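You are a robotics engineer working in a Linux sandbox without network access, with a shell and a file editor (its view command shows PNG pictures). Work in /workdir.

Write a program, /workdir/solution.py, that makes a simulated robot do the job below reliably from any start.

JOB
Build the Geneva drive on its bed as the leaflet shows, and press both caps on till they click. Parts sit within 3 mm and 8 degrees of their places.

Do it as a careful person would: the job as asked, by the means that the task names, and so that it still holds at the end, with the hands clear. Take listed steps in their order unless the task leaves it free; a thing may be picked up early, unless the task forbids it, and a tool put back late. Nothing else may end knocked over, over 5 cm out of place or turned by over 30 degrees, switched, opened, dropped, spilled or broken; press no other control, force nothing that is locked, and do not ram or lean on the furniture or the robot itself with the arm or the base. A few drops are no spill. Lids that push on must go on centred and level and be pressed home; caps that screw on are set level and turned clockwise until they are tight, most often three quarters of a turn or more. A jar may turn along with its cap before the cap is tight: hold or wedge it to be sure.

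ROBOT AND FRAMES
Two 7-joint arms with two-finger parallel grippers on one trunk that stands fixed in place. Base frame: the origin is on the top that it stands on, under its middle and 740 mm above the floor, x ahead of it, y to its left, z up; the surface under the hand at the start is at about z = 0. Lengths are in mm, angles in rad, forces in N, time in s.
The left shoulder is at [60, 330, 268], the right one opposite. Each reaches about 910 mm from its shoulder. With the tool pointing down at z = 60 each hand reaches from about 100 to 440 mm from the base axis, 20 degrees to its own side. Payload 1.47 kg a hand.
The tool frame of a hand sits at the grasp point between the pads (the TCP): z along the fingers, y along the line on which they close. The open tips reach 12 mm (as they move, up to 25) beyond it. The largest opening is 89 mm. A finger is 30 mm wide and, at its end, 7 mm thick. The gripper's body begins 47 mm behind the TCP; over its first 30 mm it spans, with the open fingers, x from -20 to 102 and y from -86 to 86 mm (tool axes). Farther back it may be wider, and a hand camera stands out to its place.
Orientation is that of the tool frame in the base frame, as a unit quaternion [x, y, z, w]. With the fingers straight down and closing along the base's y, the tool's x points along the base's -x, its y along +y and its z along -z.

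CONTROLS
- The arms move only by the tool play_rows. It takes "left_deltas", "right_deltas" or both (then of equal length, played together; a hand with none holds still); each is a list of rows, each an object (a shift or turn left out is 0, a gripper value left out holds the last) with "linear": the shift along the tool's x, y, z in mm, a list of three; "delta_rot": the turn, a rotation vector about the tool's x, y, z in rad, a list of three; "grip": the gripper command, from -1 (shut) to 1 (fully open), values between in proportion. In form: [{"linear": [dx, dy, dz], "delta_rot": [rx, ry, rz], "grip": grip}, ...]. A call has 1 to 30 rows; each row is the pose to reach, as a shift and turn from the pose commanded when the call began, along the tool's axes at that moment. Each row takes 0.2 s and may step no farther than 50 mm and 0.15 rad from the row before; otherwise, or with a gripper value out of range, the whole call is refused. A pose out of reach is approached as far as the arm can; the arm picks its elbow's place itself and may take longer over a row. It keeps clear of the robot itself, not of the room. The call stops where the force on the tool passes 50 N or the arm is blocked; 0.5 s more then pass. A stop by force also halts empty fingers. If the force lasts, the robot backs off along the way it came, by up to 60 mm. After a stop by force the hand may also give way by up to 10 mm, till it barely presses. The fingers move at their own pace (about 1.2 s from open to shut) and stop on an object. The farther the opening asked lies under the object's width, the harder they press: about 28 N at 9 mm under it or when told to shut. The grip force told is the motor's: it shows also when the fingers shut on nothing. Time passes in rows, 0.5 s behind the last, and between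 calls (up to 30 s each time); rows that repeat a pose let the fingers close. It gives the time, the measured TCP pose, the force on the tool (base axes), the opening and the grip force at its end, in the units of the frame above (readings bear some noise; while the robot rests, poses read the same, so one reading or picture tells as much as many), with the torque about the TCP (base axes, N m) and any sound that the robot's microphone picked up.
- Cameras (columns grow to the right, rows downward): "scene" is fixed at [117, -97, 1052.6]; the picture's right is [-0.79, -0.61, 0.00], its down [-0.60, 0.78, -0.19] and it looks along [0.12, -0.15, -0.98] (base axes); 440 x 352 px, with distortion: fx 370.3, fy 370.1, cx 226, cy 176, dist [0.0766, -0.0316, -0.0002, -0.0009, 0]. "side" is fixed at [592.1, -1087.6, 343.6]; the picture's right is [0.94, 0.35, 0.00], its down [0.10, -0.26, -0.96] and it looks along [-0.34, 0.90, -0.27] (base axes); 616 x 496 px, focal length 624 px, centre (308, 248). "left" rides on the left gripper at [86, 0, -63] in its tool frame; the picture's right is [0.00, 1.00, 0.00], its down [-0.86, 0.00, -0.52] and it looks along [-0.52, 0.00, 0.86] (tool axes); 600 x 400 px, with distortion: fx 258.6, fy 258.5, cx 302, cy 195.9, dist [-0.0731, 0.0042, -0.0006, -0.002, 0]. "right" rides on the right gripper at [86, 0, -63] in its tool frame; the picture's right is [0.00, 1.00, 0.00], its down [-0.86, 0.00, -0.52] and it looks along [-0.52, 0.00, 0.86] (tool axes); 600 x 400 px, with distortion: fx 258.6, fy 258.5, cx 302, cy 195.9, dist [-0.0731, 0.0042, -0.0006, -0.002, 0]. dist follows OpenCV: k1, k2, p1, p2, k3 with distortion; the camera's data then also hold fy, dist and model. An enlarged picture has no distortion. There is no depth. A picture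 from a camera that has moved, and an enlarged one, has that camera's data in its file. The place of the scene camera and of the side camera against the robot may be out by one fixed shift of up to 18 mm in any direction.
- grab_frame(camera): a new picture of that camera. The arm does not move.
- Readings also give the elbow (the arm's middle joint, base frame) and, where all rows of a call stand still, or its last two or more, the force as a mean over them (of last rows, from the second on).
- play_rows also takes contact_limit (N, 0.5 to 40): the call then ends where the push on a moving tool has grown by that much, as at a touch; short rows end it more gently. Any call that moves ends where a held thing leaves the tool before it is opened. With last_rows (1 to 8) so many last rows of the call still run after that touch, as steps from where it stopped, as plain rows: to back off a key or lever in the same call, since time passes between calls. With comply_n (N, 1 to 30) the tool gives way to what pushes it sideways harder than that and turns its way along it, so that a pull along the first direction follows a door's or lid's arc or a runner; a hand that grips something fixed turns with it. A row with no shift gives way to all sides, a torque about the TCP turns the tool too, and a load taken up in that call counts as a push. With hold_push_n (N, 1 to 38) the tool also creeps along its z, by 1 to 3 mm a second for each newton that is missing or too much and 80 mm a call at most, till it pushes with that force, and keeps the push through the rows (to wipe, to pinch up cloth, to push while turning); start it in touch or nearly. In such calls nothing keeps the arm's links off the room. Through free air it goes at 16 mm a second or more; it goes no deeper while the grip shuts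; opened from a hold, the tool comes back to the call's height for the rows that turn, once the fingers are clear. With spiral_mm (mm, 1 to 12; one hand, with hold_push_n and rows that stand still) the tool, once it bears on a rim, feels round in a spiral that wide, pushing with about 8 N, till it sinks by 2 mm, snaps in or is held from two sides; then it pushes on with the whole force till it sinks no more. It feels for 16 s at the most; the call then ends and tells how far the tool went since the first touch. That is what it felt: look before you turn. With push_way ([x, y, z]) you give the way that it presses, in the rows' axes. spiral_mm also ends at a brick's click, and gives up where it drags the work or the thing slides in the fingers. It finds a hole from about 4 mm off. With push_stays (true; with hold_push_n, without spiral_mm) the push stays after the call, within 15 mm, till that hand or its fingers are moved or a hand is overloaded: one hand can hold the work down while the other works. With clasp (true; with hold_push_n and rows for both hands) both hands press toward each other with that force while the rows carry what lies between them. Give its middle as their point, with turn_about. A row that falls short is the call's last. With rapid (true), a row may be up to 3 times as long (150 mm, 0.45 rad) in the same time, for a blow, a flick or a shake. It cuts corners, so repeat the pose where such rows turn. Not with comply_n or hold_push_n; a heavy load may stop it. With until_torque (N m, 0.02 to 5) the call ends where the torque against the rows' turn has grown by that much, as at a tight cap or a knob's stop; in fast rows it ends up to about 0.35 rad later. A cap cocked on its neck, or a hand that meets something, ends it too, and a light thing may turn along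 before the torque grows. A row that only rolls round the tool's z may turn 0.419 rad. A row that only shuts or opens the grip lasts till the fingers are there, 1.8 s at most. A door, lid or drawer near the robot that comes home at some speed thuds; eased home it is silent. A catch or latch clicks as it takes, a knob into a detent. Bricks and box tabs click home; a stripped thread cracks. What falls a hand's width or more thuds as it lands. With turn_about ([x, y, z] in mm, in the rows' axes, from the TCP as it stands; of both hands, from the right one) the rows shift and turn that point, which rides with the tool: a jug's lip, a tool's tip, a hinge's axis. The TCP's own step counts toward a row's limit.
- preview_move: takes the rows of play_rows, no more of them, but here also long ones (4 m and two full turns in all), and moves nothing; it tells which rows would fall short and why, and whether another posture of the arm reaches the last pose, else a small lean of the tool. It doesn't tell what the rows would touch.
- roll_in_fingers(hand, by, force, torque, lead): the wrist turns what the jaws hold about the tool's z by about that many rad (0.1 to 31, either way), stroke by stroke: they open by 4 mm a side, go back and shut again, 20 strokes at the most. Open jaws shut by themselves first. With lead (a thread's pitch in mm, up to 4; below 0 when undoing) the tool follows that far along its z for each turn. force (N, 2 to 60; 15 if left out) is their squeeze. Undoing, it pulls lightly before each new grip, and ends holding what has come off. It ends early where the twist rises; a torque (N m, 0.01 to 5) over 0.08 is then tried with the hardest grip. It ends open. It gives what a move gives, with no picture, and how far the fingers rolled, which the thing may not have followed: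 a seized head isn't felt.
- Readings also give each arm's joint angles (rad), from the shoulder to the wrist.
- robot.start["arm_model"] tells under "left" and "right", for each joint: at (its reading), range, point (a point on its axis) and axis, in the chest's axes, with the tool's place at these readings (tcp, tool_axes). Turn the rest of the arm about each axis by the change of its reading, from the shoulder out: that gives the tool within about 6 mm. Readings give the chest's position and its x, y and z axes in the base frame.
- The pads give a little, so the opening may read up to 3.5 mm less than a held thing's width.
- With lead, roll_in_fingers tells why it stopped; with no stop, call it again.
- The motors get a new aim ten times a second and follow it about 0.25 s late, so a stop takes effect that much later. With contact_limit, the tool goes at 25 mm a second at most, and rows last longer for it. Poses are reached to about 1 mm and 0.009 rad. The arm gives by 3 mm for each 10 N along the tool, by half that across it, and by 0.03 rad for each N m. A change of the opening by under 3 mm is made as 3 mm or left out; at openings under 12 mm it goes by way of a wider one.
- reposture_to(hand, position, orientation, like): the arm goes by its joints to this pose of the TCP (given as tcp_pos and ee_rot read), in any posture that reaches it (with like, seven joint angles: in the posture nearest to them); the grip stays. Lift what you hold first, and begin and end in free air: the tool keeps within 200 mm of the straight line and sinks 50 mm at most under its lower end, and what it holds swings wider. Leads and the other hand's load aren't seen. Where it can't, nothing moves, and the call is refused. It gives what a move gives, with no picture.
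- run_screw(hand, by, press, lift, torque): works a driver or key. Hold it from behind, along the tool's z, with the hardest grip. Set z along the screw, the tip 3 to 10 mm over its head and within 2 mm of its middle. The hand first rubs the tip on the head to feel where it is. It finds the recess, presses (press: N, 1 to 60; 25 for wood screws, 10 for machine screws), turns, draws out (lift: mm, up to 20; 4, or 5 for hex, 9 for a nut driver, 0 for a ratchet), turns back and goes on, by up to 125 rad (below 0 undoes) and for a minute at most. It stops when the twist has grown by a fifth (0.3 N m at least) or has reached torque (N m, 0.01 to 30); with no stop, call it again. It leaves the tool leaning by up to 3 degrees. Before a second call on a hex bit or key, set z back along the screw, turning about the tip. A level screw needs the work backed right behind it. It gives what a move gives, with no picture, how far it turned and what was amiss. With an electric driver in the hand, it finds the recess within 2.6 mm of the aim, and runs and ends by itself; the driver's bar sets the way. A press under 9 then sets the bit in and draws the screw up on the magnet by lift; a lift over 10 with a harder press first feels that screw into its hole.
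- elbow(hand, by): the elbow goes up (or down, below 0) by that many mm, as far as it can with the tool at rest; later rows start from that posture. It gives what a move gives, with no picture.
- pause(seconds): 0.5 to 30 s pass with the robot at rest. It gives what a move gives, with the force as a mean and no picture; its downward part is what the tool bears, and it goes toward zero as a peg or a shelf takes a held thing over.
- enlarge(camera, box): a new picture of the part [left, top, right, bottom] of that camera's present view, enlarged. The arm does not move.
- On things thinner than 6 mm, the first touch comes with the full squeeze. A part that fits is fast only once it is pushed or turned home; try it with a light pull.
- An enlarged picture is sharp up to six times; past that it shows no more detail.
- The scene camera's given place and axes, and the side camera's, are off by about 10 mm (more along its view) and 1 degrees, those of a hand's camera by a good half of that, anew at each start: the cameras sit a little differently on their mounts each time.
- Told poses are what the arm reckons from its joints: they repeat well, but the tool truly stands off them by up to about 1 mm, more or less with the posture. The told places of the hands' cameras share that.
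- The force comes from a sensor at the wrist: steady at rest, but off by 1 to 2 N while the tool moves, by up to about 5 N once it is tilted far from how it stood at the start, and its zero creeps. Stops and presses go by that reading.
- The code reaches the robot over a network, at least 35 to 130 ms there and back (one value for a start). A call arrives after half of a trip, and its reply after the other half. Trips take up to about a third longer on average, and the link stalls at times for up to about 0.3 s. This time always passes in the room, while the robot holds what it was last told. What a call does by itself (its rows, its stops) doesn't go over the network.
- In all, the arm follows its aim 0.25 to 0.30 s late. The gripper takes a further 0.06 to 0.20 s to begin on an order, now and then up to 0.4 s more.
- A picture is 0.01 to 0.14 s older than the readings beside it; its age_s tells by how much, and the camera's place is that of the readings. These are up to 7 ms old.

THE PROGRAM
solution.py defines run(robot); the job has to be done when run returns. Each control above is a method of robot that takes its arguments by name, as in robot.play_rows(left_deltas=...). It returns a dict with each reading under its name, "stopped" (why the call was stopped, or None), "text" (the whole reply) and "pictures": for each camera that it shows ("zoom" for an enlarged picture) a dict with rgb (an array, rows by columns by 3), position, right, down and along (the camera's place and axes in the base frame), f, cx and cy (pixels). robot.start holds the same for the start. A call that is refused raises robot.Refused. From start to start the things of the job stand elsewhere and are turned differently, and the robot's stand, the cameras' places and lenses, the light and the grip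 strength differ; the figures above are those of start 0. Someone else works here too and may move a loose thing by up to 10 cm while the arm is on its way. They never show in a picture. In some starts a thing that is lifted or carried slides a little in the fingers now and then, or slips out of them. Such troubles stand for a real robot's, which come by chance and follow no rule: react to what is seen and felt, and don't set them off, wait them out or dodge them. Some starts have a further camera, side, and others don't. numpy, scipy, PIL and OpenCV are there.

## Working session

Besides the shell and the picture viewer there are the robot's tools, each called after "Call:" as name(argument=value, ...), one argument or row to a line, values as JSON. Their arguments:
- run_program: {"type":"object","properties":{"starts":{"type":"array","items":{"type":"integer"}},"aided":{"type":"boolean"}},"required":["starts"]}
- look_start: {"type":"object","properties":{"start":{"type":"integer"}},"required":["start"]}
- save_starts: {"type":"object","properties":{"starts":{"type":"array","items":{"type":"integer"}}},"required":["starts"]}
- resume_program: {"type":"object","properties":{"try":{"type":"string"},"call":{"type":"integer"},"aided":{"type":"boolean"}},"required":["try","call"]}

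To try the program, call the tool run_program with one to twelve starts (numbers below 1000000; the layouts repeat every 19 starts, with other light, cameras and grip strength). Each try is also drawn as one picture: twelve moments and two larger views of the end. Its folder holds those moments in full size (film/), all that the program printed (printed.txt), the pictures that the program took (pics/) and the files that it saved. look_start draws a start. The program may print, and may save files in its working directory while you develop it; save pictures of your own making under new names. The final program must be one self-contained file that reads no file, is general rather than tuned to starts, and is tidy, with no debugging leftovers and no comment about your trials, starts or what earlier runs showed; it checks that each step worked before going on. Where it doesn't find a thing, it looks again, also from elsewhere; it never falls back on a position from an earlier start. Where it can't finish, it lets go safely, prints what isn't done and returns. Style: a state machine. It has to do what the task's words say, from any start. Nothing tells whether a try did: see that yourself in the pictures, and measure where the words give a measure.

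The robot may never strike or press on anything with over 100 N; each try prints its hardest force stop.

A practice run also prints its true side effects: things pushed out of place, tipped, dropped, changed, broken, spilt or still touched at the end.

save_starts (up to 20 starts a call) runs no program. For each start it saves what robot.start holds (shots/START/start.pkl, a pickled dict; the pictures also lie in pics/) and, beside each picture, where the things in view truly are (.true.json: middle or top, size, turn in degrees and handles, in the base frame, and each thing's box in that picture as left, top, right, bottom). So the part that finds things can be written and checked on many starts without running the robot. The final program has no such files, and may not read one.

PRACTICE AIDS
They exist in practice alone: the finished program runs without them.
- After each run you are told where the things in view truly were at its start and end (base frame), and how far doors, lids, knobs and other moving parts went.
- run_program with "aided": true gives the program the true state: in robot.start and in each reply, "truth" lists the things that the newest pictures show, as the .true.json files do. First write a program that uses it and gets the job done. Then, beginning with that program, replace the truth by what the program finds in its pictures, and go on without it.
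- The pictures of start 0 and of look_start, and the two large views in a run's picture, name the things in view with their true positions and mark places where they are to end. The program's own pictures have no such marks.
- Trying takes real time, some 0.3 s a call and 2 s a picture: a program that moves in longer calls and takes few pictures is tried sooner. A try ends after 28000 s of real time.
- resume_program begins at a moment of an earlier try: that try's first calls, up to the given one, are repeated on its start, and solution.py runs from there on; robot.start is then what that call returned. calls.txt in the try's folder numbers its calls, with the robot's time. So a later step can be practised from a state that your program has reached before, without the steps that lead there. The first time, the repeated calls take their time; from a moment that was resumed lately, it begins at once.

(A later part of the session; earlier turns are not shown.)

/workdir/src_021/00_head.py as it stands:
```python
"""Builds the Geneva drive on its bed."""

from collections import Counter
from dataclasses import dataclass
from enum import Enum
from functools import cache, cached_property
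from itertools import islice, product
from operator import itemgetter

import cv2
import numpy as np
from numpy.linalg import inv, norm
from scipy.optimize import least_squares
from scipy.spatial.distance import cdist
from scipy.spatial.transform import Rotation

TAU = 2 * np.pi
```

```bash
cd /workdir; wc -l src/*.py
```

```text
   19 src/00_head.py
  199 src/10_shapes.py
   45 src/15_parts.py
   52 src/17_kinds.py
   62 src/20_vision.py
   83 src/22_fit.py
   39 src/24_camera.py
  109 src/26_find.py
  116 src/30_arm.py
  106 src/32_move.py
  332 src/40_bench.py
   74 src/45_pilot.py
  165 src/50_look.py
  415 src/60_build.py
 1816 total
```

```bash
cd /workdir; cat src/60_build.py
```

```text
# ------------------------------------------------------------------ the job

MOST_STEPS = 500
MOST_TROUBLES = 16      # with any one part

State = Enum("State", "SURVEY SEARCH RELOCATE EXAMINE CALIBRATE CHOOSE APPROACH GRASP CARRY ALIGN INSERT TRUE_UP "
                      "RELEASE PRESS CHECK SET_DOWN INSPECT RECOVER FINISH")


class Builder:
    """The state machine; each state is the method of its name, and returns the next."""

    def __init__(self, robot):
        self.robot = robot
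        self.arms = [Arm(robot, "right"), Arm(robot, "left")]
        self.scene, self.scene_aligned = Camera(robot, "scene"), False
        self.bench = Bench(self.arms)
        self.pilot = Pilot(self.bench)
        self.arm = self.part = self.plan = self.lookouts = None
        self.troubles = Counter()

    def run(self):
        state = State.SURVEY
        for _ in range(MOST_STEPS):
            if state is State.FINISH or self.troubles[self.part] > MOST_TROUBLES:
                break
            state = self.step(state)
        self.step(State.FINISH)
        missing = [part.kind.name for part in self.bench.parts if not part.fitted]
        print("Not fitted: " + ", ".join(missing) if missing else "The Geneva drive is built.")

    def step(self, state):
        try:
            return getattr(self, state.name.lower())()
        except (Trouble, self.robot.Refused) as trouble:
            print(f"{state.name} ({self.part.kind.name if self.part else 'bed'}): {trouble}")
            self.troubles[self.part] += 1
            return State.RECOVER

    # ---- finding things

    def sought(self):
        """The things to look for: the bed until a camera has been trued by it, then the loose parts."""
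        if not (self.bench.bed.known and any(arm.calibrated for arm in self.arms)):
            return [self.bench.bed]
        return [part for part in self.bench.parts if part.carrier is None]

    def found(self):
        """Whether enough is known to go on: everything at first, later the part that is due."""
        return self.bench.bed.known and all(thing.known for thing in ([self.part] if self.part else self.sought()))

    def scan(self, view, doubt):
        """Searches a wide picture; the part that is due may also be known by its colour alone."""
        part = self.part
        take_stock(self.bench, view, self.sought(), doubt)
        place = suspect(self.bench, view, part) if part and not part.known else None
        if place is not None:
            part.put(frame(place - part.shape.middle), doubt=doubt + 10)
            part.strayed = True

    def survey(self):
        """Looks over the bench with the scene camera."""
        for arm in self.arms:
            self.pilot.stow(arm)
        view, bed = self.scene.panorama(), self.bench.bed
        if not self.scene_aligned and bed.known and not bed.doubt:
            self.scene_aligned = align_scene(self.bench, self.scene, view)
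        self.scan(view, 4 if self.scene_aligned else 35)
        arms = sorted(self.arms, key=lambda arm: not arm.calibrated)
        self.lookouts = product(arms, ((0.5, 600), (0, 330), (1.2, 330), (-0.7, 400), (1.9, 250)))
        return State.CHOOSE if self.found() else State.SEARCH

    def search(self):
        """Looks for what is missing from one more place, with a hand's camera."""
        for self.arm, (bearing, distance) in self.lookouts:
            linkage = self.arm.linkage
            target = linkage.from_polar(np.r_[-bearing * np.sign(linkage.shoulder[1]), distance, np.zeros(5)])[:3, 3]
            if self.pilot.face(self.arm, target, 520):
                self.scan(self.arm.camera.panorama(2), 4 if self.arm.calibrated else 25)
                return State.CHOOSE if self.found() else State.SEARCH
        if self.part is None and self.bench.bed.known:
            return State.CHOOSE
        self.troubles[self.part] += 4
        raise Trouble("it is nowhere to be seen")

    def relocate(self):
        """Looks round the place where the part was last."""
        arm, part = self.arm, self.part
        place = part.middle if part.known else part.last_place
        for turn in () if place is None else (0, 1.6, -1.6):
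            if self.pilot.face(arm, place * (1, 1, 0), 330, turn):
                self.scan(arm.camera.panorama(2), 2 if arm.calibrated else 25)
            if part.known:
                return State.CHOOSE
        return State.SURVEY

    def examine(self):
        """Finds out how a part lies that has strayed, looking from several sides if need be."""
        arm, part, fits = self.arm, self.part, []
        place, reach = part.middle, 15 + part.doubt
        for turn in (0, 1.6, -1.6):
            if max((fit[0] for fit in fits), default=0) < 0.65 and self.pilot.face(arm, place, 230, turn):
                view = arm.camera.close_up(place + (reach + part.shape.radius) * np.vstack([np.eye(3), -np.eye(3)]))
                fits.append(find_pose(view, part.kind, place, screens(self.bench, arm, part), reach))
        score, pose, slack = max(fits, key=itemgetter(0), default=(0, None, None))
        if score < 0.5:
            self.miss()
        part.put(pose)
        part.slack, part.strayed = slack, False
        return State.CHOOSE

    def calibrate(self):
        """Learns where the arm's camera truly sits, from several looks at the bed."""
        arm, bench, sightings = self.arm, self.bench, []
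        bed, guess, reach = bench.bed, bench.bed.pose, 25 + bench.bed.doubt
        for manner in ((420, 0, 0), (230, -1.4, 0), (260, 0, 100), (260, 0, -100), (230, 1.4, 0)):
            if self.pilot.face(arm, apply(guess, BED.middle), *manner):
                view = arm.camera.close_up(surroundings(BED, guess, reach - 10))
                score, pose = match(view, BED_KIND, guess, screens(bench, arm, bed), reach, 0.06, FREE)
                if score > 0.45:
                    sightings.append((view.pose @ inv(arm.camera.fix), inv(view.pose) @ pose))
                    guess, reach = flat(*pose[:2, 3], 0, yaw_of(pose)), 35
        while len(sightings) >= (3 if bed.doubt else 2):
            fix, place, misfits = fit_mount(sightings, bed)
            if misfits.max() < 2:
                arm.camera.fix, arm.calibrated = fix, True
                bed.put(place)
                return State.CHOOSE if self.part else State.SURVEY
            del sightings[misfits.argmax()]
        bed.missed_at.append(bed.middle)
        if bed.doubt:
            bed.forget()
        raise Trouble("the bed isn't seen well enough")

    # ---- taking a part

    def choose(self):
        """Takes up the next step of the leaflet, and plans the grasp for it."""
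        bench = self.bench
        if not any(arm.calibrated for arm in self.arms):
            self.arm = bench.main_arm
            return State.CALIBRATE
        self.part = part = next((part for part in bench.parts if not part.fitted), None)
        if part is None:
            return State.INSPECT
        if not part.known:
            return State.SURVEY
        if self.arm.twisted:
            self.pilot.stow(self.arm)
        arms = sorted(self.arms, key=lambda arm: (not arm.calibrated, arm is not self.arm))
        if part.strayed:
            self.arm = arms[0]
            return State.EXAMINE
        self.plan = Planner(bench, part, arms).plan()
        if self.plan is None:
            part.strayed = not part.threaded
            raise Trouble("there is no way to take it")
        self.arm = self.plan.arm
        return State.APPROACH if self.arm.calibrated else State.CALIBRATE

    def miss(self):
        self.part.missed_at.append(self.part.middle)
        self.part.forget()
        raise Trouble("it is not where it was")

    def approach(self):
        """Goes over the part and looks at it; plans anew if it isn't as was thought."""
        arm, part, bench = self.arm, self.part, self.bench
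        self.pilot.go(arm, bench.way_up(part, self.plan.grasp)[-1], WIDEST)
        before, reach = part.pose, 14 + part.doubt
        view, others = arm.camera.close_up(surroundings(part.shape, before, reach + 6)), screens(bench, arm, part)
        rivals = [other for other in bench.parts if other is part
                  or {other.kind, part.kind} == {SHORT_KIND, TALL_KIND} and not (other.handled or part.handled)]
        fits = {rival: match(view, rival.kind, before, others, reach, np.pi if part.doubt else 0.12, part.slack) for rival in rivals}
        found = max(fits, key=lambda rival: fits[rival][0])
        score, pose = fits[found]
        if score < 0.45:
            self.miss()
        if found is not part:
            part.local, part.doubt = found.local, found.doubt
            found.put(pose)
            return State.CHOOSE
        part.put(nearest_twin(part.kind, pose, before), part.carrier)
        if part.kind is POINTER_KIND and part.slack is RESTING and abs(pose[2, 3] - part.kind.rest) < 1 and pose[2, 2] > 0.99:
            bench.block.put(shifted(pose, (0, 0, -part.kind.rest)))
        moved, turned = norm(part.middle - apply(before, part.shape.middle)), norm(rotvec(part.pose @ inv(before)))
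        return State.GRASP if moved < 8 and turned < 0.12 else State.CHOOSE

    def grasp(self):
        arm, part, grip = self.arm, self.part, self.plan.grip
        way = self.bench.way_up(part, self.plan.grasp)
        arm.play(straight(arm.pose, way[-1]), self.plan.opening)
        self.pilot.descend(arm, way[-2::-1])
        if not locate(self.bench, arm, part, 6, slack=part.slack):
            self.miss()
        arm.move(frame((part.pose @ self.plan.grasp)[:3, 3], arm.pose[:3, :3]), 3)
        arm.grip(grip.width - 10)
        if not arm.holds(grip.width):
            raise Trouble(f"the jaws closed to {arm.opening:.0f} mm")
        threaded, arm.clicked = part.threaded, False
        part.put(part.pose, arm)
        part.handled, part.missed_at = True, []
        part.local[1, 3] -= apply(part.local, (grip.x, 0, grip.low))[1]
        if threaded:
            return State.INSERT
        if not arm.play(self.bench.way_up(part, inv(part.local))[1:]) and arm.reply["stopped"]:
            raise Trouble(arm.reply["stopped"])
        return State.CARRY if self.plan.final else State.SET_DOWN

    # ---- fitting it

    def tool_for(self, pose, rise=0.0):
        """Where the tool has to be for the held part to stand that far above a pose."""
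        return shifted(pose, (0, 0, rise)) @ inv(self.part.local)

    def goal(self):
        """The part's home, turned the way that is nearest to the plan."""
        return nearest_twin(self.part.kind, self.part.home, self.plan.goal)

    def sight_held(self):
        """Looks how the part lies in the fingers."""
        if not self.arm.holds(self.plan.grip.width):
            raise Trouble("it is not in the hand")
        locate(self.bench, self.arm, self.part, 5, slack=IN_HAND)

    def sight_base(self, turn):
        """Looks at the bed and at what the part goes onto; that may have turned by up to turn."""
        arm, bench, base = self.arm, self.bench, self.part.base
        if not (locate(bench, arm, bench.bed, 8) or locate(bench, arm, bench.bed, 110, 0.8)):
            raise Trouble("the bed is not where it was")
        if base is not bench.bed:
            locate(bench, arm, base, 2, turn, ON_POST)

    def carry(self):
        if not self.pilot.travel(self.arm, self.tool_for(self.goal(), self.bench.cruise + 10 - self.part.home[2, 3])):
            self.troubles[self.part] += 1
            return State.SET_DOWN
        self.sight_held()
        self.sight_base(0.5)
        return State.ALIGN

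    def align(self):
        """Brings the part down to just above its place, and looks again from there."""
        arm, part = self.arm, self.part
        high = self.tool_for(self.goal(), self.bench.cruise - part.home[2, 3])
        if self.bench.room(arm).gap(self.tool_for(self.goal()), self.plan.grip.width) < -2:
            return State.SET_DOWN
        arm.move(high, 20)
        self.pilot.descend(arm, straight(high, self.tool_for(self.goal(), part.depth + 8), 15))
        self.sight_held()
        self.sight_base(0)
        return State.INSERT

    def slide(self, to, step, limit):
        """Lowers the held part toward a height, giving way sideways, till it meets that much resistance."""
        self.arm.lift(to - self.part.height, step=step, comply_n=1, contact_limit=limit)
        if not self.arm.holds(self.plan.grip.width):
            raise Trouble("it is not in the hand")

    def enter(self):
        """Finds the way in: straight down, then from places round about."""
        arm, part = self.arm, self.part
        ahead = pointing_down(yaw_of(arm.pose))
        for x, y in ((0, 0), (0, 0), (2, 0), (-2, 0), (0, 2), (0, -2), (4, 0), (-4, 0)):
            arm.move(shifted(self.tool_for(self.goal(), part.depth + 3), ahead @ (x, y, 0)), 3, contact_limit=5)
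            self.slide(part.depth - 11, 1, 15 if part.kind is CAP_KIND else 8)
            if part.height < part.depth - 3:
                return
            arm.lift(part.depth + 6 - part.height, step=4)
            self.sight_held()
            self.sight_base(0.2)
        raise Trouble("it doesn't go on")

    def wiggle(self):
        """Turns the part to and fro under a light push."""
        arm, part, axes = self.arm, self.part, self.part.pose[:3, :3]
        for way, turn in product((1, -1), (0.02, 0.04, 0.06, 0.08)):
            if part.height > 2:
                tool = self.tool_for(frame(part.pose[:3, 3], axes) @ flat(yaw=way * turn))
                arm.play([tool] * 3, hold_push_n=4, push_way=(-arm.pose[2, :3]).tolist())

    def insert(self):
        part = self.part
        if not part.threaded:
            self.enter()
        if part.height > 14:
            self.slide(13, 5, 12)
        if part.height > 2 or part.kind not in (CAP_KIND, ROLLER_KIND):
            self.slide(-3, 1, 5)
        if part.height > 2 and part.kind.period:
            self.wiggle()
        if part.height > 2 or part.kind is CAP_KIND:
            self.sight_held()
        if part.height > (7 if part.kind is CAP_KIND else 2):
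            raise Trouble(f"it stops {part.height:.1f} mm short")
        return State.TRUE_UP if part.kind is HANDLE_KIND and abs(part.askew) > 0.05 else State.RELEASE

    def true_up(self):
        """Turns the crank back by its handle, going past the mark by the play of the hexagon."""
        part = self.part
        start, turn = part.pose, -part.askew
        yaws = np.r_[np.arange(0, abs(turn) + 0.05, 0.025), abs(turn)] * np.sign(turn)
        self.arm.play([self.tool_for(start @ flat(yaw=yaw)) for yaw in yaws], contact_limit=10)
        part.base.local = part.base.seat @ flat(yaw=part.askew)
        return State.RELEASE

    def release(self):
        arm, part = self.arm, self.part
        pose = shifted(self.goal(), (0, 0, part.height if part.kind is CAP_KIND else 0))
        arm.grip(self.plan.opening)
        part.put(pose, part.base)
        part.slack = SLIDING
        arm.lift(self.bench.cruise - pose[2, 3], step=15)
        return State.PRESS if part.kind is CAP_KIND else State.CHECK

    def press(self):
        """Pushes on a cap with the shut fingertips, ever harder, till it clicks."""
        arm, part = self.arm, self.part
        arm.grip(0)
        axes = pointing_down(yaw_of(arm.pose))
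        tool = frame(apply(part.pose, (0, 0, 15)) - axes @ (0, 0, tip_reach(0)), axes)
        arm.move(shifted(tool, (0, 0, 20)), 15)
        arm.move(shifted(tool, (0, 0, 6)), 7, contact_limit=5)
        arm.move(shifted(tool, (0, 0, -6)), 2, contact_limit=3)
        for push in (10, 20, 30, 38, 38):
            if not arm.clicked:
                arm.play([arm.pose] * 8, hold_push_n=push)
        arm.lift(35, step=15)
        if not arm.clicked:
            raise Trouble("it hasn't clicked")
        part.local, part.fitted = part.seat, True
        return State.CHOOSE

    def verify(self):
        """Looks whether the part sits in its place."""
        part = self.part
        part.fitted = False
        if not locate(self.bench, self.arm, part, 3, 0.3 * (part.kind is HANDLE_KIND), SLIDING):
            part.forget()
            raise Trouble("it is not seen in its place")
        if not part.threaded or part.height > 2.5 or part.kind is HANDLE_KIND and abs(part.askew) > 0.1:
            raise Trouble(f"it sits {part.height:.1f} mm high and {np.degrees(part.askew):.0f} degrees off")
        part.local, part.fitted = part.seat @ flat(yaw=yaw_of(part.local)), True

    def check(self):
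        self.arm.grip(WIDEST)
        self.sight_base(0.5)
        self.verify()
        return State.CHOOSE

    def inspect(self):
        """Looks once more at the parts that lie on top."""
        if self.pilot.face(self.arm, self.bench.bed.middle, 230) and locate(self.bench, self.arm, self.bench.bed, 8):
            for self.part in self.bench.parts[5:8]:
                self.verify()
        return State.FINISH

    # ---- when something is amiss

    def lay_down(self):
        """Lowers the held part till it touches, lets go of it and draws back."""
        arm, part = self.arm, self.part
        arm.lift(-part.shape.lowest(part.pose) - 4, step=1.5, contact_limit=2.5)
        arm.grip(self.plan.opening)
        part.put(flat(*part.middle[:2]) @ part.shape.standing(np.eye(3)), doubt=5)
        part.strayed = True
        arm.move(arm.pose @ flat(z=-35), 10)
        arm.lift(self.bench.cruise + 25 - arm.pose[2, 3], step=20)

    def set_down(self):
        """Takes the held part to a bare patch of the bench."""
        arm, part, bench, grasp = self.arm, self.part, self.bench, inv(self.part.local)
        stance = stance_for(part, self.plan.goal[:3, :3], grasp, self.plan.opening)
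        end = best_goal(bench.room(arm), [place @ stance for place in bench.free_places(part)], grasp, self.plan.opening, bench.cruise)
        if end is None:
            raise Trouble("there is no place to set it down")
        self.pilot.go(arm, self.tool_for(end[1], bench.cruise))
        self.sight_held()
        self.pilot.descend(arm, straight(arm.pose, self.tool_for(end[1], 7), 15))
        self.lay_down()
        self.troubles[part] += 1
        return State.CHOOSE

    def recover(self):
        """Gets the hand clear after a step that failed, and goes back as far as need be."""
        arm, part = self.arm, self.part
        if arm is None or arm.stowed or part is None:
            return State.SURVEY
        arm.wait(1.5)
        if self.bench.held and arm.holds(self.plan.grip.width):
            self.pilot.rise(arm)
            return State.CARRY if self.plan.final and self.troubles[part] % 3 else State.SET_DOWN
        if self.bench.held:
            part.forget()
        if self.plan and arm.opening < self.plan.opening - 3:
            arm.grip(self.plan.opening)
        self.pilot.rise(arm)
        return State.CHOOSE if part.known and part.threaded else State.RELOCATE

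    def finish(self):
        """Puts down what is still in the hand, and folds both arms away."""
        if self.bench.held:
            self.step(State.SET_DOWN)
        if self.bench.held:
            self.lay_down()
        for arm in self.arms:
            if not arm.stowed:
                self.pilot.rise(arm)
                self.pilot.stow(arm)


def run(robot):
    Builder(robot).run()
```

```bash
cd /workdir; cat src/00_head.py src/10_shapes.py src/15_parts.py src/17_kinds.py
```

```text
"""Builds the Geneva drive on its bed."""

from collections import Counter
from dataclasses import dataclass, replace
from enum import Enum
from functools import cache, cached_property
from itertools import groupby, islice, product
from operator import itemgetter

import cv2
import numpy as np
from numpy.linalg import inv, norm
from scipy.optimize import least_squares
from scipy.spatial.distance import cdist
from scipy.spatial.transform import Rotation

TAU = 2 * np.pi


# ------------------------------------------------------------------ poses


def frame(position, rotation=np.eye(3)):
    pose = np.eye(4)
    pose[:3, :3], pose[:3, 3] = rotation, position
    return pose


def spin(vector):
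    return cv2.Rodrigues(np.asarray(vector, float))[0]


def rotvec(rotation):
    return Rotation.from_matrix(rotation[:3, :3]).as_rotvec()


def flat(x=0.0, y=0.0, z=0.0, yaw=0.0):
    return frame((x, y, z), spin((0, 0, yaw)))


def apply(pose, points):
    return np.asarray(points, float) @ pose[:3, :3].T + pose[:3, 3]


def shifted(pose, by):
    return frame(pose[:3, 3] + by, pose[:3, :3])


def yaw_of(pose):
    return np.arctan2(pose[1, 0], pose[0, 0])


def wrap(angle, period=TAU):
    return (angle + period / 2) % period - period / 2


def unit(vectors):
    return vectors / np.maximum(norm(vectors, axis=-1, keepdims=True), 1e-9)


def pointing_down(yaw, tilt=0.0):
    """Tool axes with the camera's side toward yaw; tilt swings the fingers toward that side."""
    return spin((0, 0, yaw)) @ np.diag([1.0, -1.0, -1.0]) @ spin((0, tilt, 0))


# ------------------------------------------------------------------ shapes

MIRROR = np.array([1, 1, -1])


def arc(x, y, radius, start, end, step=0.13):
    angles = np.linspace(start, end, int(abs(end - start) / step) + 2)
    return np.c_[x + radius * np.cos(angles), y + radius * np.sin(angles)]


def circle(radius, x=0.0, y=0.0):
    return arc(x, y, radius, 0, TAU, min(0.2, 0.5 / radius ** 0.5))[:-1]


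def hexagon(flats):
    angles = np.arange(6) * TAU / 6 + TAU / 12
    return flats / 3 ** 0.5 * np.c_[np.cos(angles), np.sin(angles)]


def rectangle(length, width, x=0.0, y=0.0, corner=0.0):
    signs = np.array([(1, 1), (-1, 1), (-1, -1), (1, -1)])
    centres = signs * (length / 2 - corner, width / 2 - corner) + (x, y)
    if not corner:
        return centres
    return np.vstack([arc(*c, corner, k * TAU / 4, (k + 1) * TAU / 4, 0.3) for k, c in enumerate(centres)])


def offset(polygon, distance):
    """A counter-clockwise polygon grown by distance."""
    along = unit(np.roll(polygon, -1, 0) - polygon)
    after = np.c_[along[:, 1], -along[:, 0]]
    before = np.roll(after, 1, 0)
    return polygon + distance * (after + before) / (1 + (after * before).sum(1, keepdims=True))


class Prism:
    """An outline drawn up from z0 to z1, with a bevel and perhaps a bevelled hole; under holds these for its foot."""

    def __init__(self, outline, z0, z1, bevel=0.0, hole=None, hole_bevel=0.0, under=None):
        self.outline, self.z0, self.z1 = np.asarray(outline, float), z0, z1
        self.walls = [(self.outline, bevel, z0)] + ([] if hole is None else [(hole[::-1], hole_bevel, min(z0, 0))])
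        self.under = under or (bevel, hole, hole_bevel)
        self.low = np.r_[self.outline.min(0) - 1, z0]
        self.high = np.r_[self.outline.max(0) + 1, z1]
        self.cell = max(0.1, (self.high - self.low)[:2].max() / 600)

    @cached_property
    def mirrored(self):
        return Prism(self.outline, -self.z1, -self.z0, *self.under)

    @cached_property
    def ceiling(self):
        """A map of the height of the top."""
        solid = np.zeros(np.ceil((self.high - self.low)[1::-1] / self.cell).astype(int) + 1, np.uint8)
        heights = np.full(solid.shape, self.z1, np.float32)
        for k, (wall, size, _) in enumerate(self.walls):
            solid[:] = k
            cv2.fillPoly(solid, [np.round((wall - self.low[:2]) / self.cell * 16).astype(np.int32)], 1 - k, shift=4)
            depth = (cv2.distanceTransform(solid, cv2.DIST_L2, 5) - 1.5) * self.cell
            heights = np.minimum(heights, np.where(depth > 0.1, self.z1 - size + depth, -np.inf))
        return heights

    def contains(self, points):
        cells = np.round((points[..., :2] - self.low[:2]) / self.cell).astype(int)
        columns = np.clip(cells[..., 0], 0, self.ceiling.shape[1] - 1)
        rows = np.clip(cells[..., 1], 0, self.ceiling.shape[0] - 1)
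        return (points[..., 2] > self.z0) & (points[..., 2] < self.ceiling[rows, columns] - 0.15)

    def top_points(self, gap):
        grid = np.mgrid[self.low[0] + gap / 2:self.high[0]:gap, self.low[1] + gap / 2:self.high[1]:gap].reshape(2, -1).T
        points = np.c_[grid, np.full(len(grid), self.z1)]
        return points[self.contains(points - (0, 0, 0.2))]

    def hides(self, points, eye):
        if eye[2] < self.z0:
            return self.mirrored.hides(points * MIRROR, eye * MIRROR)
        rays = eye - points
        rays[np.abs(rays) < 1e-9] = 1e-9
        first, second = (self.low - points) / rays, (self.high - points) / rays
        enter = np.maximum(np.minimum(first, second).max(1), 0)
        leave = np.minimum(np.maximum(first, second).min(1), 1)
        hit = enter < leave
        steps = enter[hit, None] + (leave - enter)[hit, None] * np.linspace(0.02, 0.98, 16)
        hit[hit] = self.contains(points[hit, None] + steps[..., None] * rays[hit, None]).any(1)
        return hit

    def edges(self, eye):
        """End points of the creases and outlines that face the eye."""
        if eye[2] < self.z0:
            return self.mirrored.edges(eye * MIRROR) * MIRROR
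        found = []
        for wall, bevel, foot in self.walls:
            along = unit(np.roll(wall, -1, 0) - wall)
            ahead = ((eye[:2] - wall) * np.c_[along[:, 1], -along[:, 0]]).sum(1)
            side, top = ahead > 0, np.full(len(wall), eye[2] > self.z1)
            slope = ahead + eye[2] - self.z1 + bevel > 0
            rings = [(wall, foot, side), (wall, self.z1 - bevel, side | (slope if bevel else top))]
            if bevel:
                rings.append((offset(wall, -bevel), self.z1, slope | top))
            for ring, z, seen in rings:
                points = np.c_[ring, np.full(len(ring), z)]
                found.append(np.stack([points, np.roll(points, -1, 0)], 1)[seen])
            sharp = (along * np.roll(along, 1, 0)).sum(1) < 0.85
            corners = wall[(side != np.roll(side, 1)) | (side & sharp)]
            found.append(np.stack([np.c_[corners, np.full(len(corners), z)] for z in (foot, self.z1 - bevel)], 1))
        return np.concatenate(found)


class Shape:
    """A rigid thing made of prisms; its frame lies at its foot, on the axis of its bore or stem."""

    def __init__(self, *prisms):
        self.prisms = prisms
        self.corners = np.vstack([np.c_[p.outline, np.full(len(p.outline), z)] for p in prisms for z in (p.z0, p.z1)])
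        self.middle = (self.corners.min(0) + self.corners.max(0)) / 2
        self.radius = norm(self.corners - self.middle, axis=1).max()
        low, high = np.array([(p.low + (1, 1, 0), p.high - (1, 1, 0)) for p in prisms]).transpose(1, 0, 2)
        self.boxes = (low + high) / 2, (high - low) / 2

    @cached_property
    def cloud(self):
        """Points all over the surface, for keeping clear of it."""
        gap = max(3.0, self.radius / 16)
        points = []
        for prism in self.prisms:
            rim = np.vstack([np.linspace(a, b, int(norm(b - a) / gap) + 2)[:-1]
                             for a, b in zip(prism.outline, np.roll(prism.outline, -1, 0))])
            levels = np.linspace(prism.z0, prism.z1, int((prism.z1 - prism.z0) / 10) + 2)
            points += [np.c_[rim, np.full(len(rim), z)] for z in levels] + [prism.top_points(1.5 * gap)]
        return np.vstack(points)

    def lowest(self, pose):
        return apply(pose, self.corners)[:, 2].min()

    def standing(self, rotation):
        """Its pose when it is turned so and touches the bench, with its middle over the origin."""
        x, y, _ = rotation @ self.middle
        return frame((-x, -y, -(self.corners @ rotation[2]).min()), rotation)

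    def hides(self, points, eye):
        return np.any([p.hides(points, eye) for p in self.prisms], axis=0)

    def edge_points(self, eye, spacing):
        """Evenly spaced points on the edges seen from the eye, with the edges' directions."""
        ends = np.concatenate([p.edges(eye) for p in self.prisms])
        spans = ends[:, 1] - ends[:, 0]
        lengths = norm(spans, axis=1)
        run = np.cumsum(lengths)
        at = np.arange(spacing / 2, run[-1], spacing)
        index = np.searchsorted(run, at)
        points = ends[index, 1] - spans[index] * ((run[index] - at) / lengths[index])[:, None]
        seen = ~self.hides(points, eye)
        return points[seen], unit(spans[index])[seen]


def star_outline(pitch=70.0, tip=60.6, slot=6.55, root=34.4, lock=25.2):
    """Six slots, with an arc between each two that rests against the crank's lock disc."""
    lock_end = np.arccos((pitch ** 2 + lock ** 2 - tip ** 2) / (2 * pitch * lock))
    end = (tip ** 2 - slot ** 2) ** 0.5
    finger = np.vstack([[(end, -slot)], arc(root, 0, slot, -TAU / 4, -3 * TAU / 4, 0.3), [(end, slot)]])
    sector = np.vstack([arc(pitch, 0, lock, np.pi + lock_end, np.pi - lock_end), finger @ spin((0, 0, TAU / 12))[:2, :2].T])
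    return np.vstack([sector @ spin((0, 0, k * TAU / 6))[:2, :2].T for k in range(6)])


def lock_outline(radius=24.5, pitch=70.0, cut=61.5):
    """The lock disc, cut away on the pin's side."""
    at_disc = np.arccos((pitch ** 2 + radius ** 2 - cut ** 2) / (2 * pitch * radius))
    at_cut = np.arcsin(radius * np.sin(at_disc) / cut)
    return np.vstack([arc(0, 0, radius, np.pi + at_disc, 3 * np.pi - at_disc),
                      arc(-pitch, 0, cut, at_cut, -at_cut, 0.05)[1:-1]])


def collar(height):
    return Shape(Prism(circle(12.9), 0, height, 0.6, circle(6.25), 1.25))


def hex_end(z):
    return Prism(hexagon(20), z, z + 10, 1.25, circle(6.25), 0.4)


CRANK_POST, STAR_POST, SOCKET = -52.8, 17.2, 88.0
BED = Shape(Prism(rectangle(212, 130, corner=10), 3, 14.2),
            Prism(circle(6, CRANK_POST), 15, 76, 1.8), Prism(circle(6, STAR_POST), 15, 76, 1.8),
            Prism(rectangle(24, 24, SOCKET, corner=1.5), 15, 30, 0.8, rectangle(12.6, 12.6, SOCKET), 1.4))
SHORT_COLLAR, TALL_COLLAR = collar(8), collar(17)
CRANK = Shape(Prism(circle(44), 0, 8, 0.8), Prism(lock_outline(), 8, 19, 0.8), Prism(circle(3, -35), 8, 20, 1.0),
              Prism(circle(12), 18.9, 33, 0.6), hex_end(33))
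ROLLER = Shape(Prism(circle(5.9), 0, 10, 0.5, circle(3.2), 0.8))
STAR = Shape(Prism(star_outline(), 0, 8, 0.5), Prism(circle(14), 8, 24, 0.6), hex_end(24))
HANDLE = Shape(Prism(np.vstack([arc(0, 0, 16, -1.76, 1.76), arc(-32, 0, 10, 1.76, TAU - 1.76)]), 0, 10, 0.8,
                     hexagon(20.6), 1.25), Prism(circle(7, -32), 10, 40, 2.5, under=(0,)))
DIAL = Shape(Prism(circle(25), 0, 10, 0.8, hexagon(20.6), 1.25))
POINTER = Shape(Prism(rectangle(11.9, 11.9), 0, 46),
                Prism([(6, 6), (-6, 6), (-43, 1), (-43, -1), (-6, -6), (6, -6)], 46, 51, 0.5))
BLOCK = Shape(Prism(rectangle(90, 50, -20), 0, 22, 1.0))
CAP = Shape(Prism(circle(9.9), 0, 15, 2.0, under=(0.6, circle(6.1), 1.4)))
LEAFLET = Shape(Prism(rectangle(420, 305, 0, 152.5), -3, 0))
LEAFLET_LEAN = frame((0, 0, 0), spin((TAU / 6, 0, 0)))


@dataclass(frozen=True)
class Grip:
    """Where the jaws may close on a part, in its own frame."""

    width: float
    low: float
    high: float
    yaws: tuple = tuple(np.arange(24) * TAU / 24)
    x: float = 0.0


@dataclass(frozen=True, eq=False)
class Kind:
    """A kind of part: how it looks from above, where it belongs on the bed, and how it is held."""

    name: str
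    shape: Shape
    spot: tuple             # radii of a patch that it covers and of one that covers it
    period: float = 0.0     # the least turn that leaves it looking the same; 0 if it is round
    grips: tuple = ()
    tint: tuple = ()        # its redness, yellowness and brightness against the bench's wood
    hue: str = "any"        # narrows the search for it in a wide picture
    sides: tuple = ()       # the ways, in its own frame, that may point down when it has fallen over
    steady: float = 0.6     # from how steep a lean it falls back on its foot
    rest: float = 0.0       # the height of its foot before it is fitted

    def turns(self, step):
        return np.arange(0, self.period, step) if self.period else np.zeros(1)


WOOD, SHADE, GREEN = (0, 0, 0), (0.03, 0.05, -0.4), (-0.45, -0.27, -0.32)
COPPER, PALE, BLACK = (0.24, 0.14, -0.4), (-0.28, -0.39, 0.55), (-0.12, -0.2, -1.1)
GOLD, YELLOW, RED = (0.03, 0.59, -0.1), (-0.08, 0.7, 0.2), (0.8, -0.15, -0.46)
FOOT, RIM, TOP = (0, 0, -1), (1, 0, 0), (0, 0, 1)

BED_KIND = Kind("bed", BED, (60, 122), TAU)
STAR_KIND = Kind("star wheel", STAR, (32, 61), TAU / 6, (Grip(28, 8, 24),), GOLD)
CRANK_KIND = Kind("crank wheel", CRANK, (38, 46), TAU, (Grip(24, 19, 33),), PALE)
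DIAL_KIND = Kind("dial", DIAL, (24, 27), TAU / 6, (Grip(50, 0, 10),), PALE)
HANDLE_KIND = Kind("handle", HANDLE, (15, 34), TAU, (Grip(32, 0, 10, (0, np.pi)), Grip(14, 16, 38, x=-32)), RED,
                   sides=((-0.19, 0.98, 0.11), (-0.19, -0.98, 0.11), (0.57, 0, 0.82)))
POINTER_KIND = Kind("pointer", POINTER, (12, 30), TAU, (Grip(12, 33, 51, (0, np.pi)), Grip(12, 18, 46, (TAU / 4, -TAU / 4))),
                    YELLOW, "yellow", sides=((0, 1, 0), (0, -1, 0), (-46, 0, -37), RIM, TOP), steady=0.02, rest=8)
TALL_KIND = Kind("tall collar", TALL_COLLAR, (12, 17), 0, (Grip(26, 1, 17),), COPPER, sides=(RIM,))
SHORT_KIND = Kind("short collar", SHORT_COLLAR, (12, 15), 0, (Grip(26, 0, 8),), COPPER, sides=(RIM,))
CAP_KIND = Kind("cap", CAP, (9, 13), 0, (Grip(20, 1, 13),), BLACK, "black", sides=(RIM, TOP))
ROLLER_KIND = Kind("roller", ROLLER, (5, 8), 0, (Grip(12, 1, 10),), BLACK, "black", sides=(RIM,))
BLOCK_KIND = Kind("pointer block", BLOCK, (25, 52), TAU)
LEAFLET_KIND = Kind("leaflet", LEAFLET, (0, 0), TAU)
SEARCH_ORDER = (BED_KIND, STAR_KIND, CRANK_KIND, DIAL_KIND, HANDLE_KIND, POINTER_KIND, CAP_KIND, TALL_KIND, SHORT_KIND, ROLLER_KIND)
```

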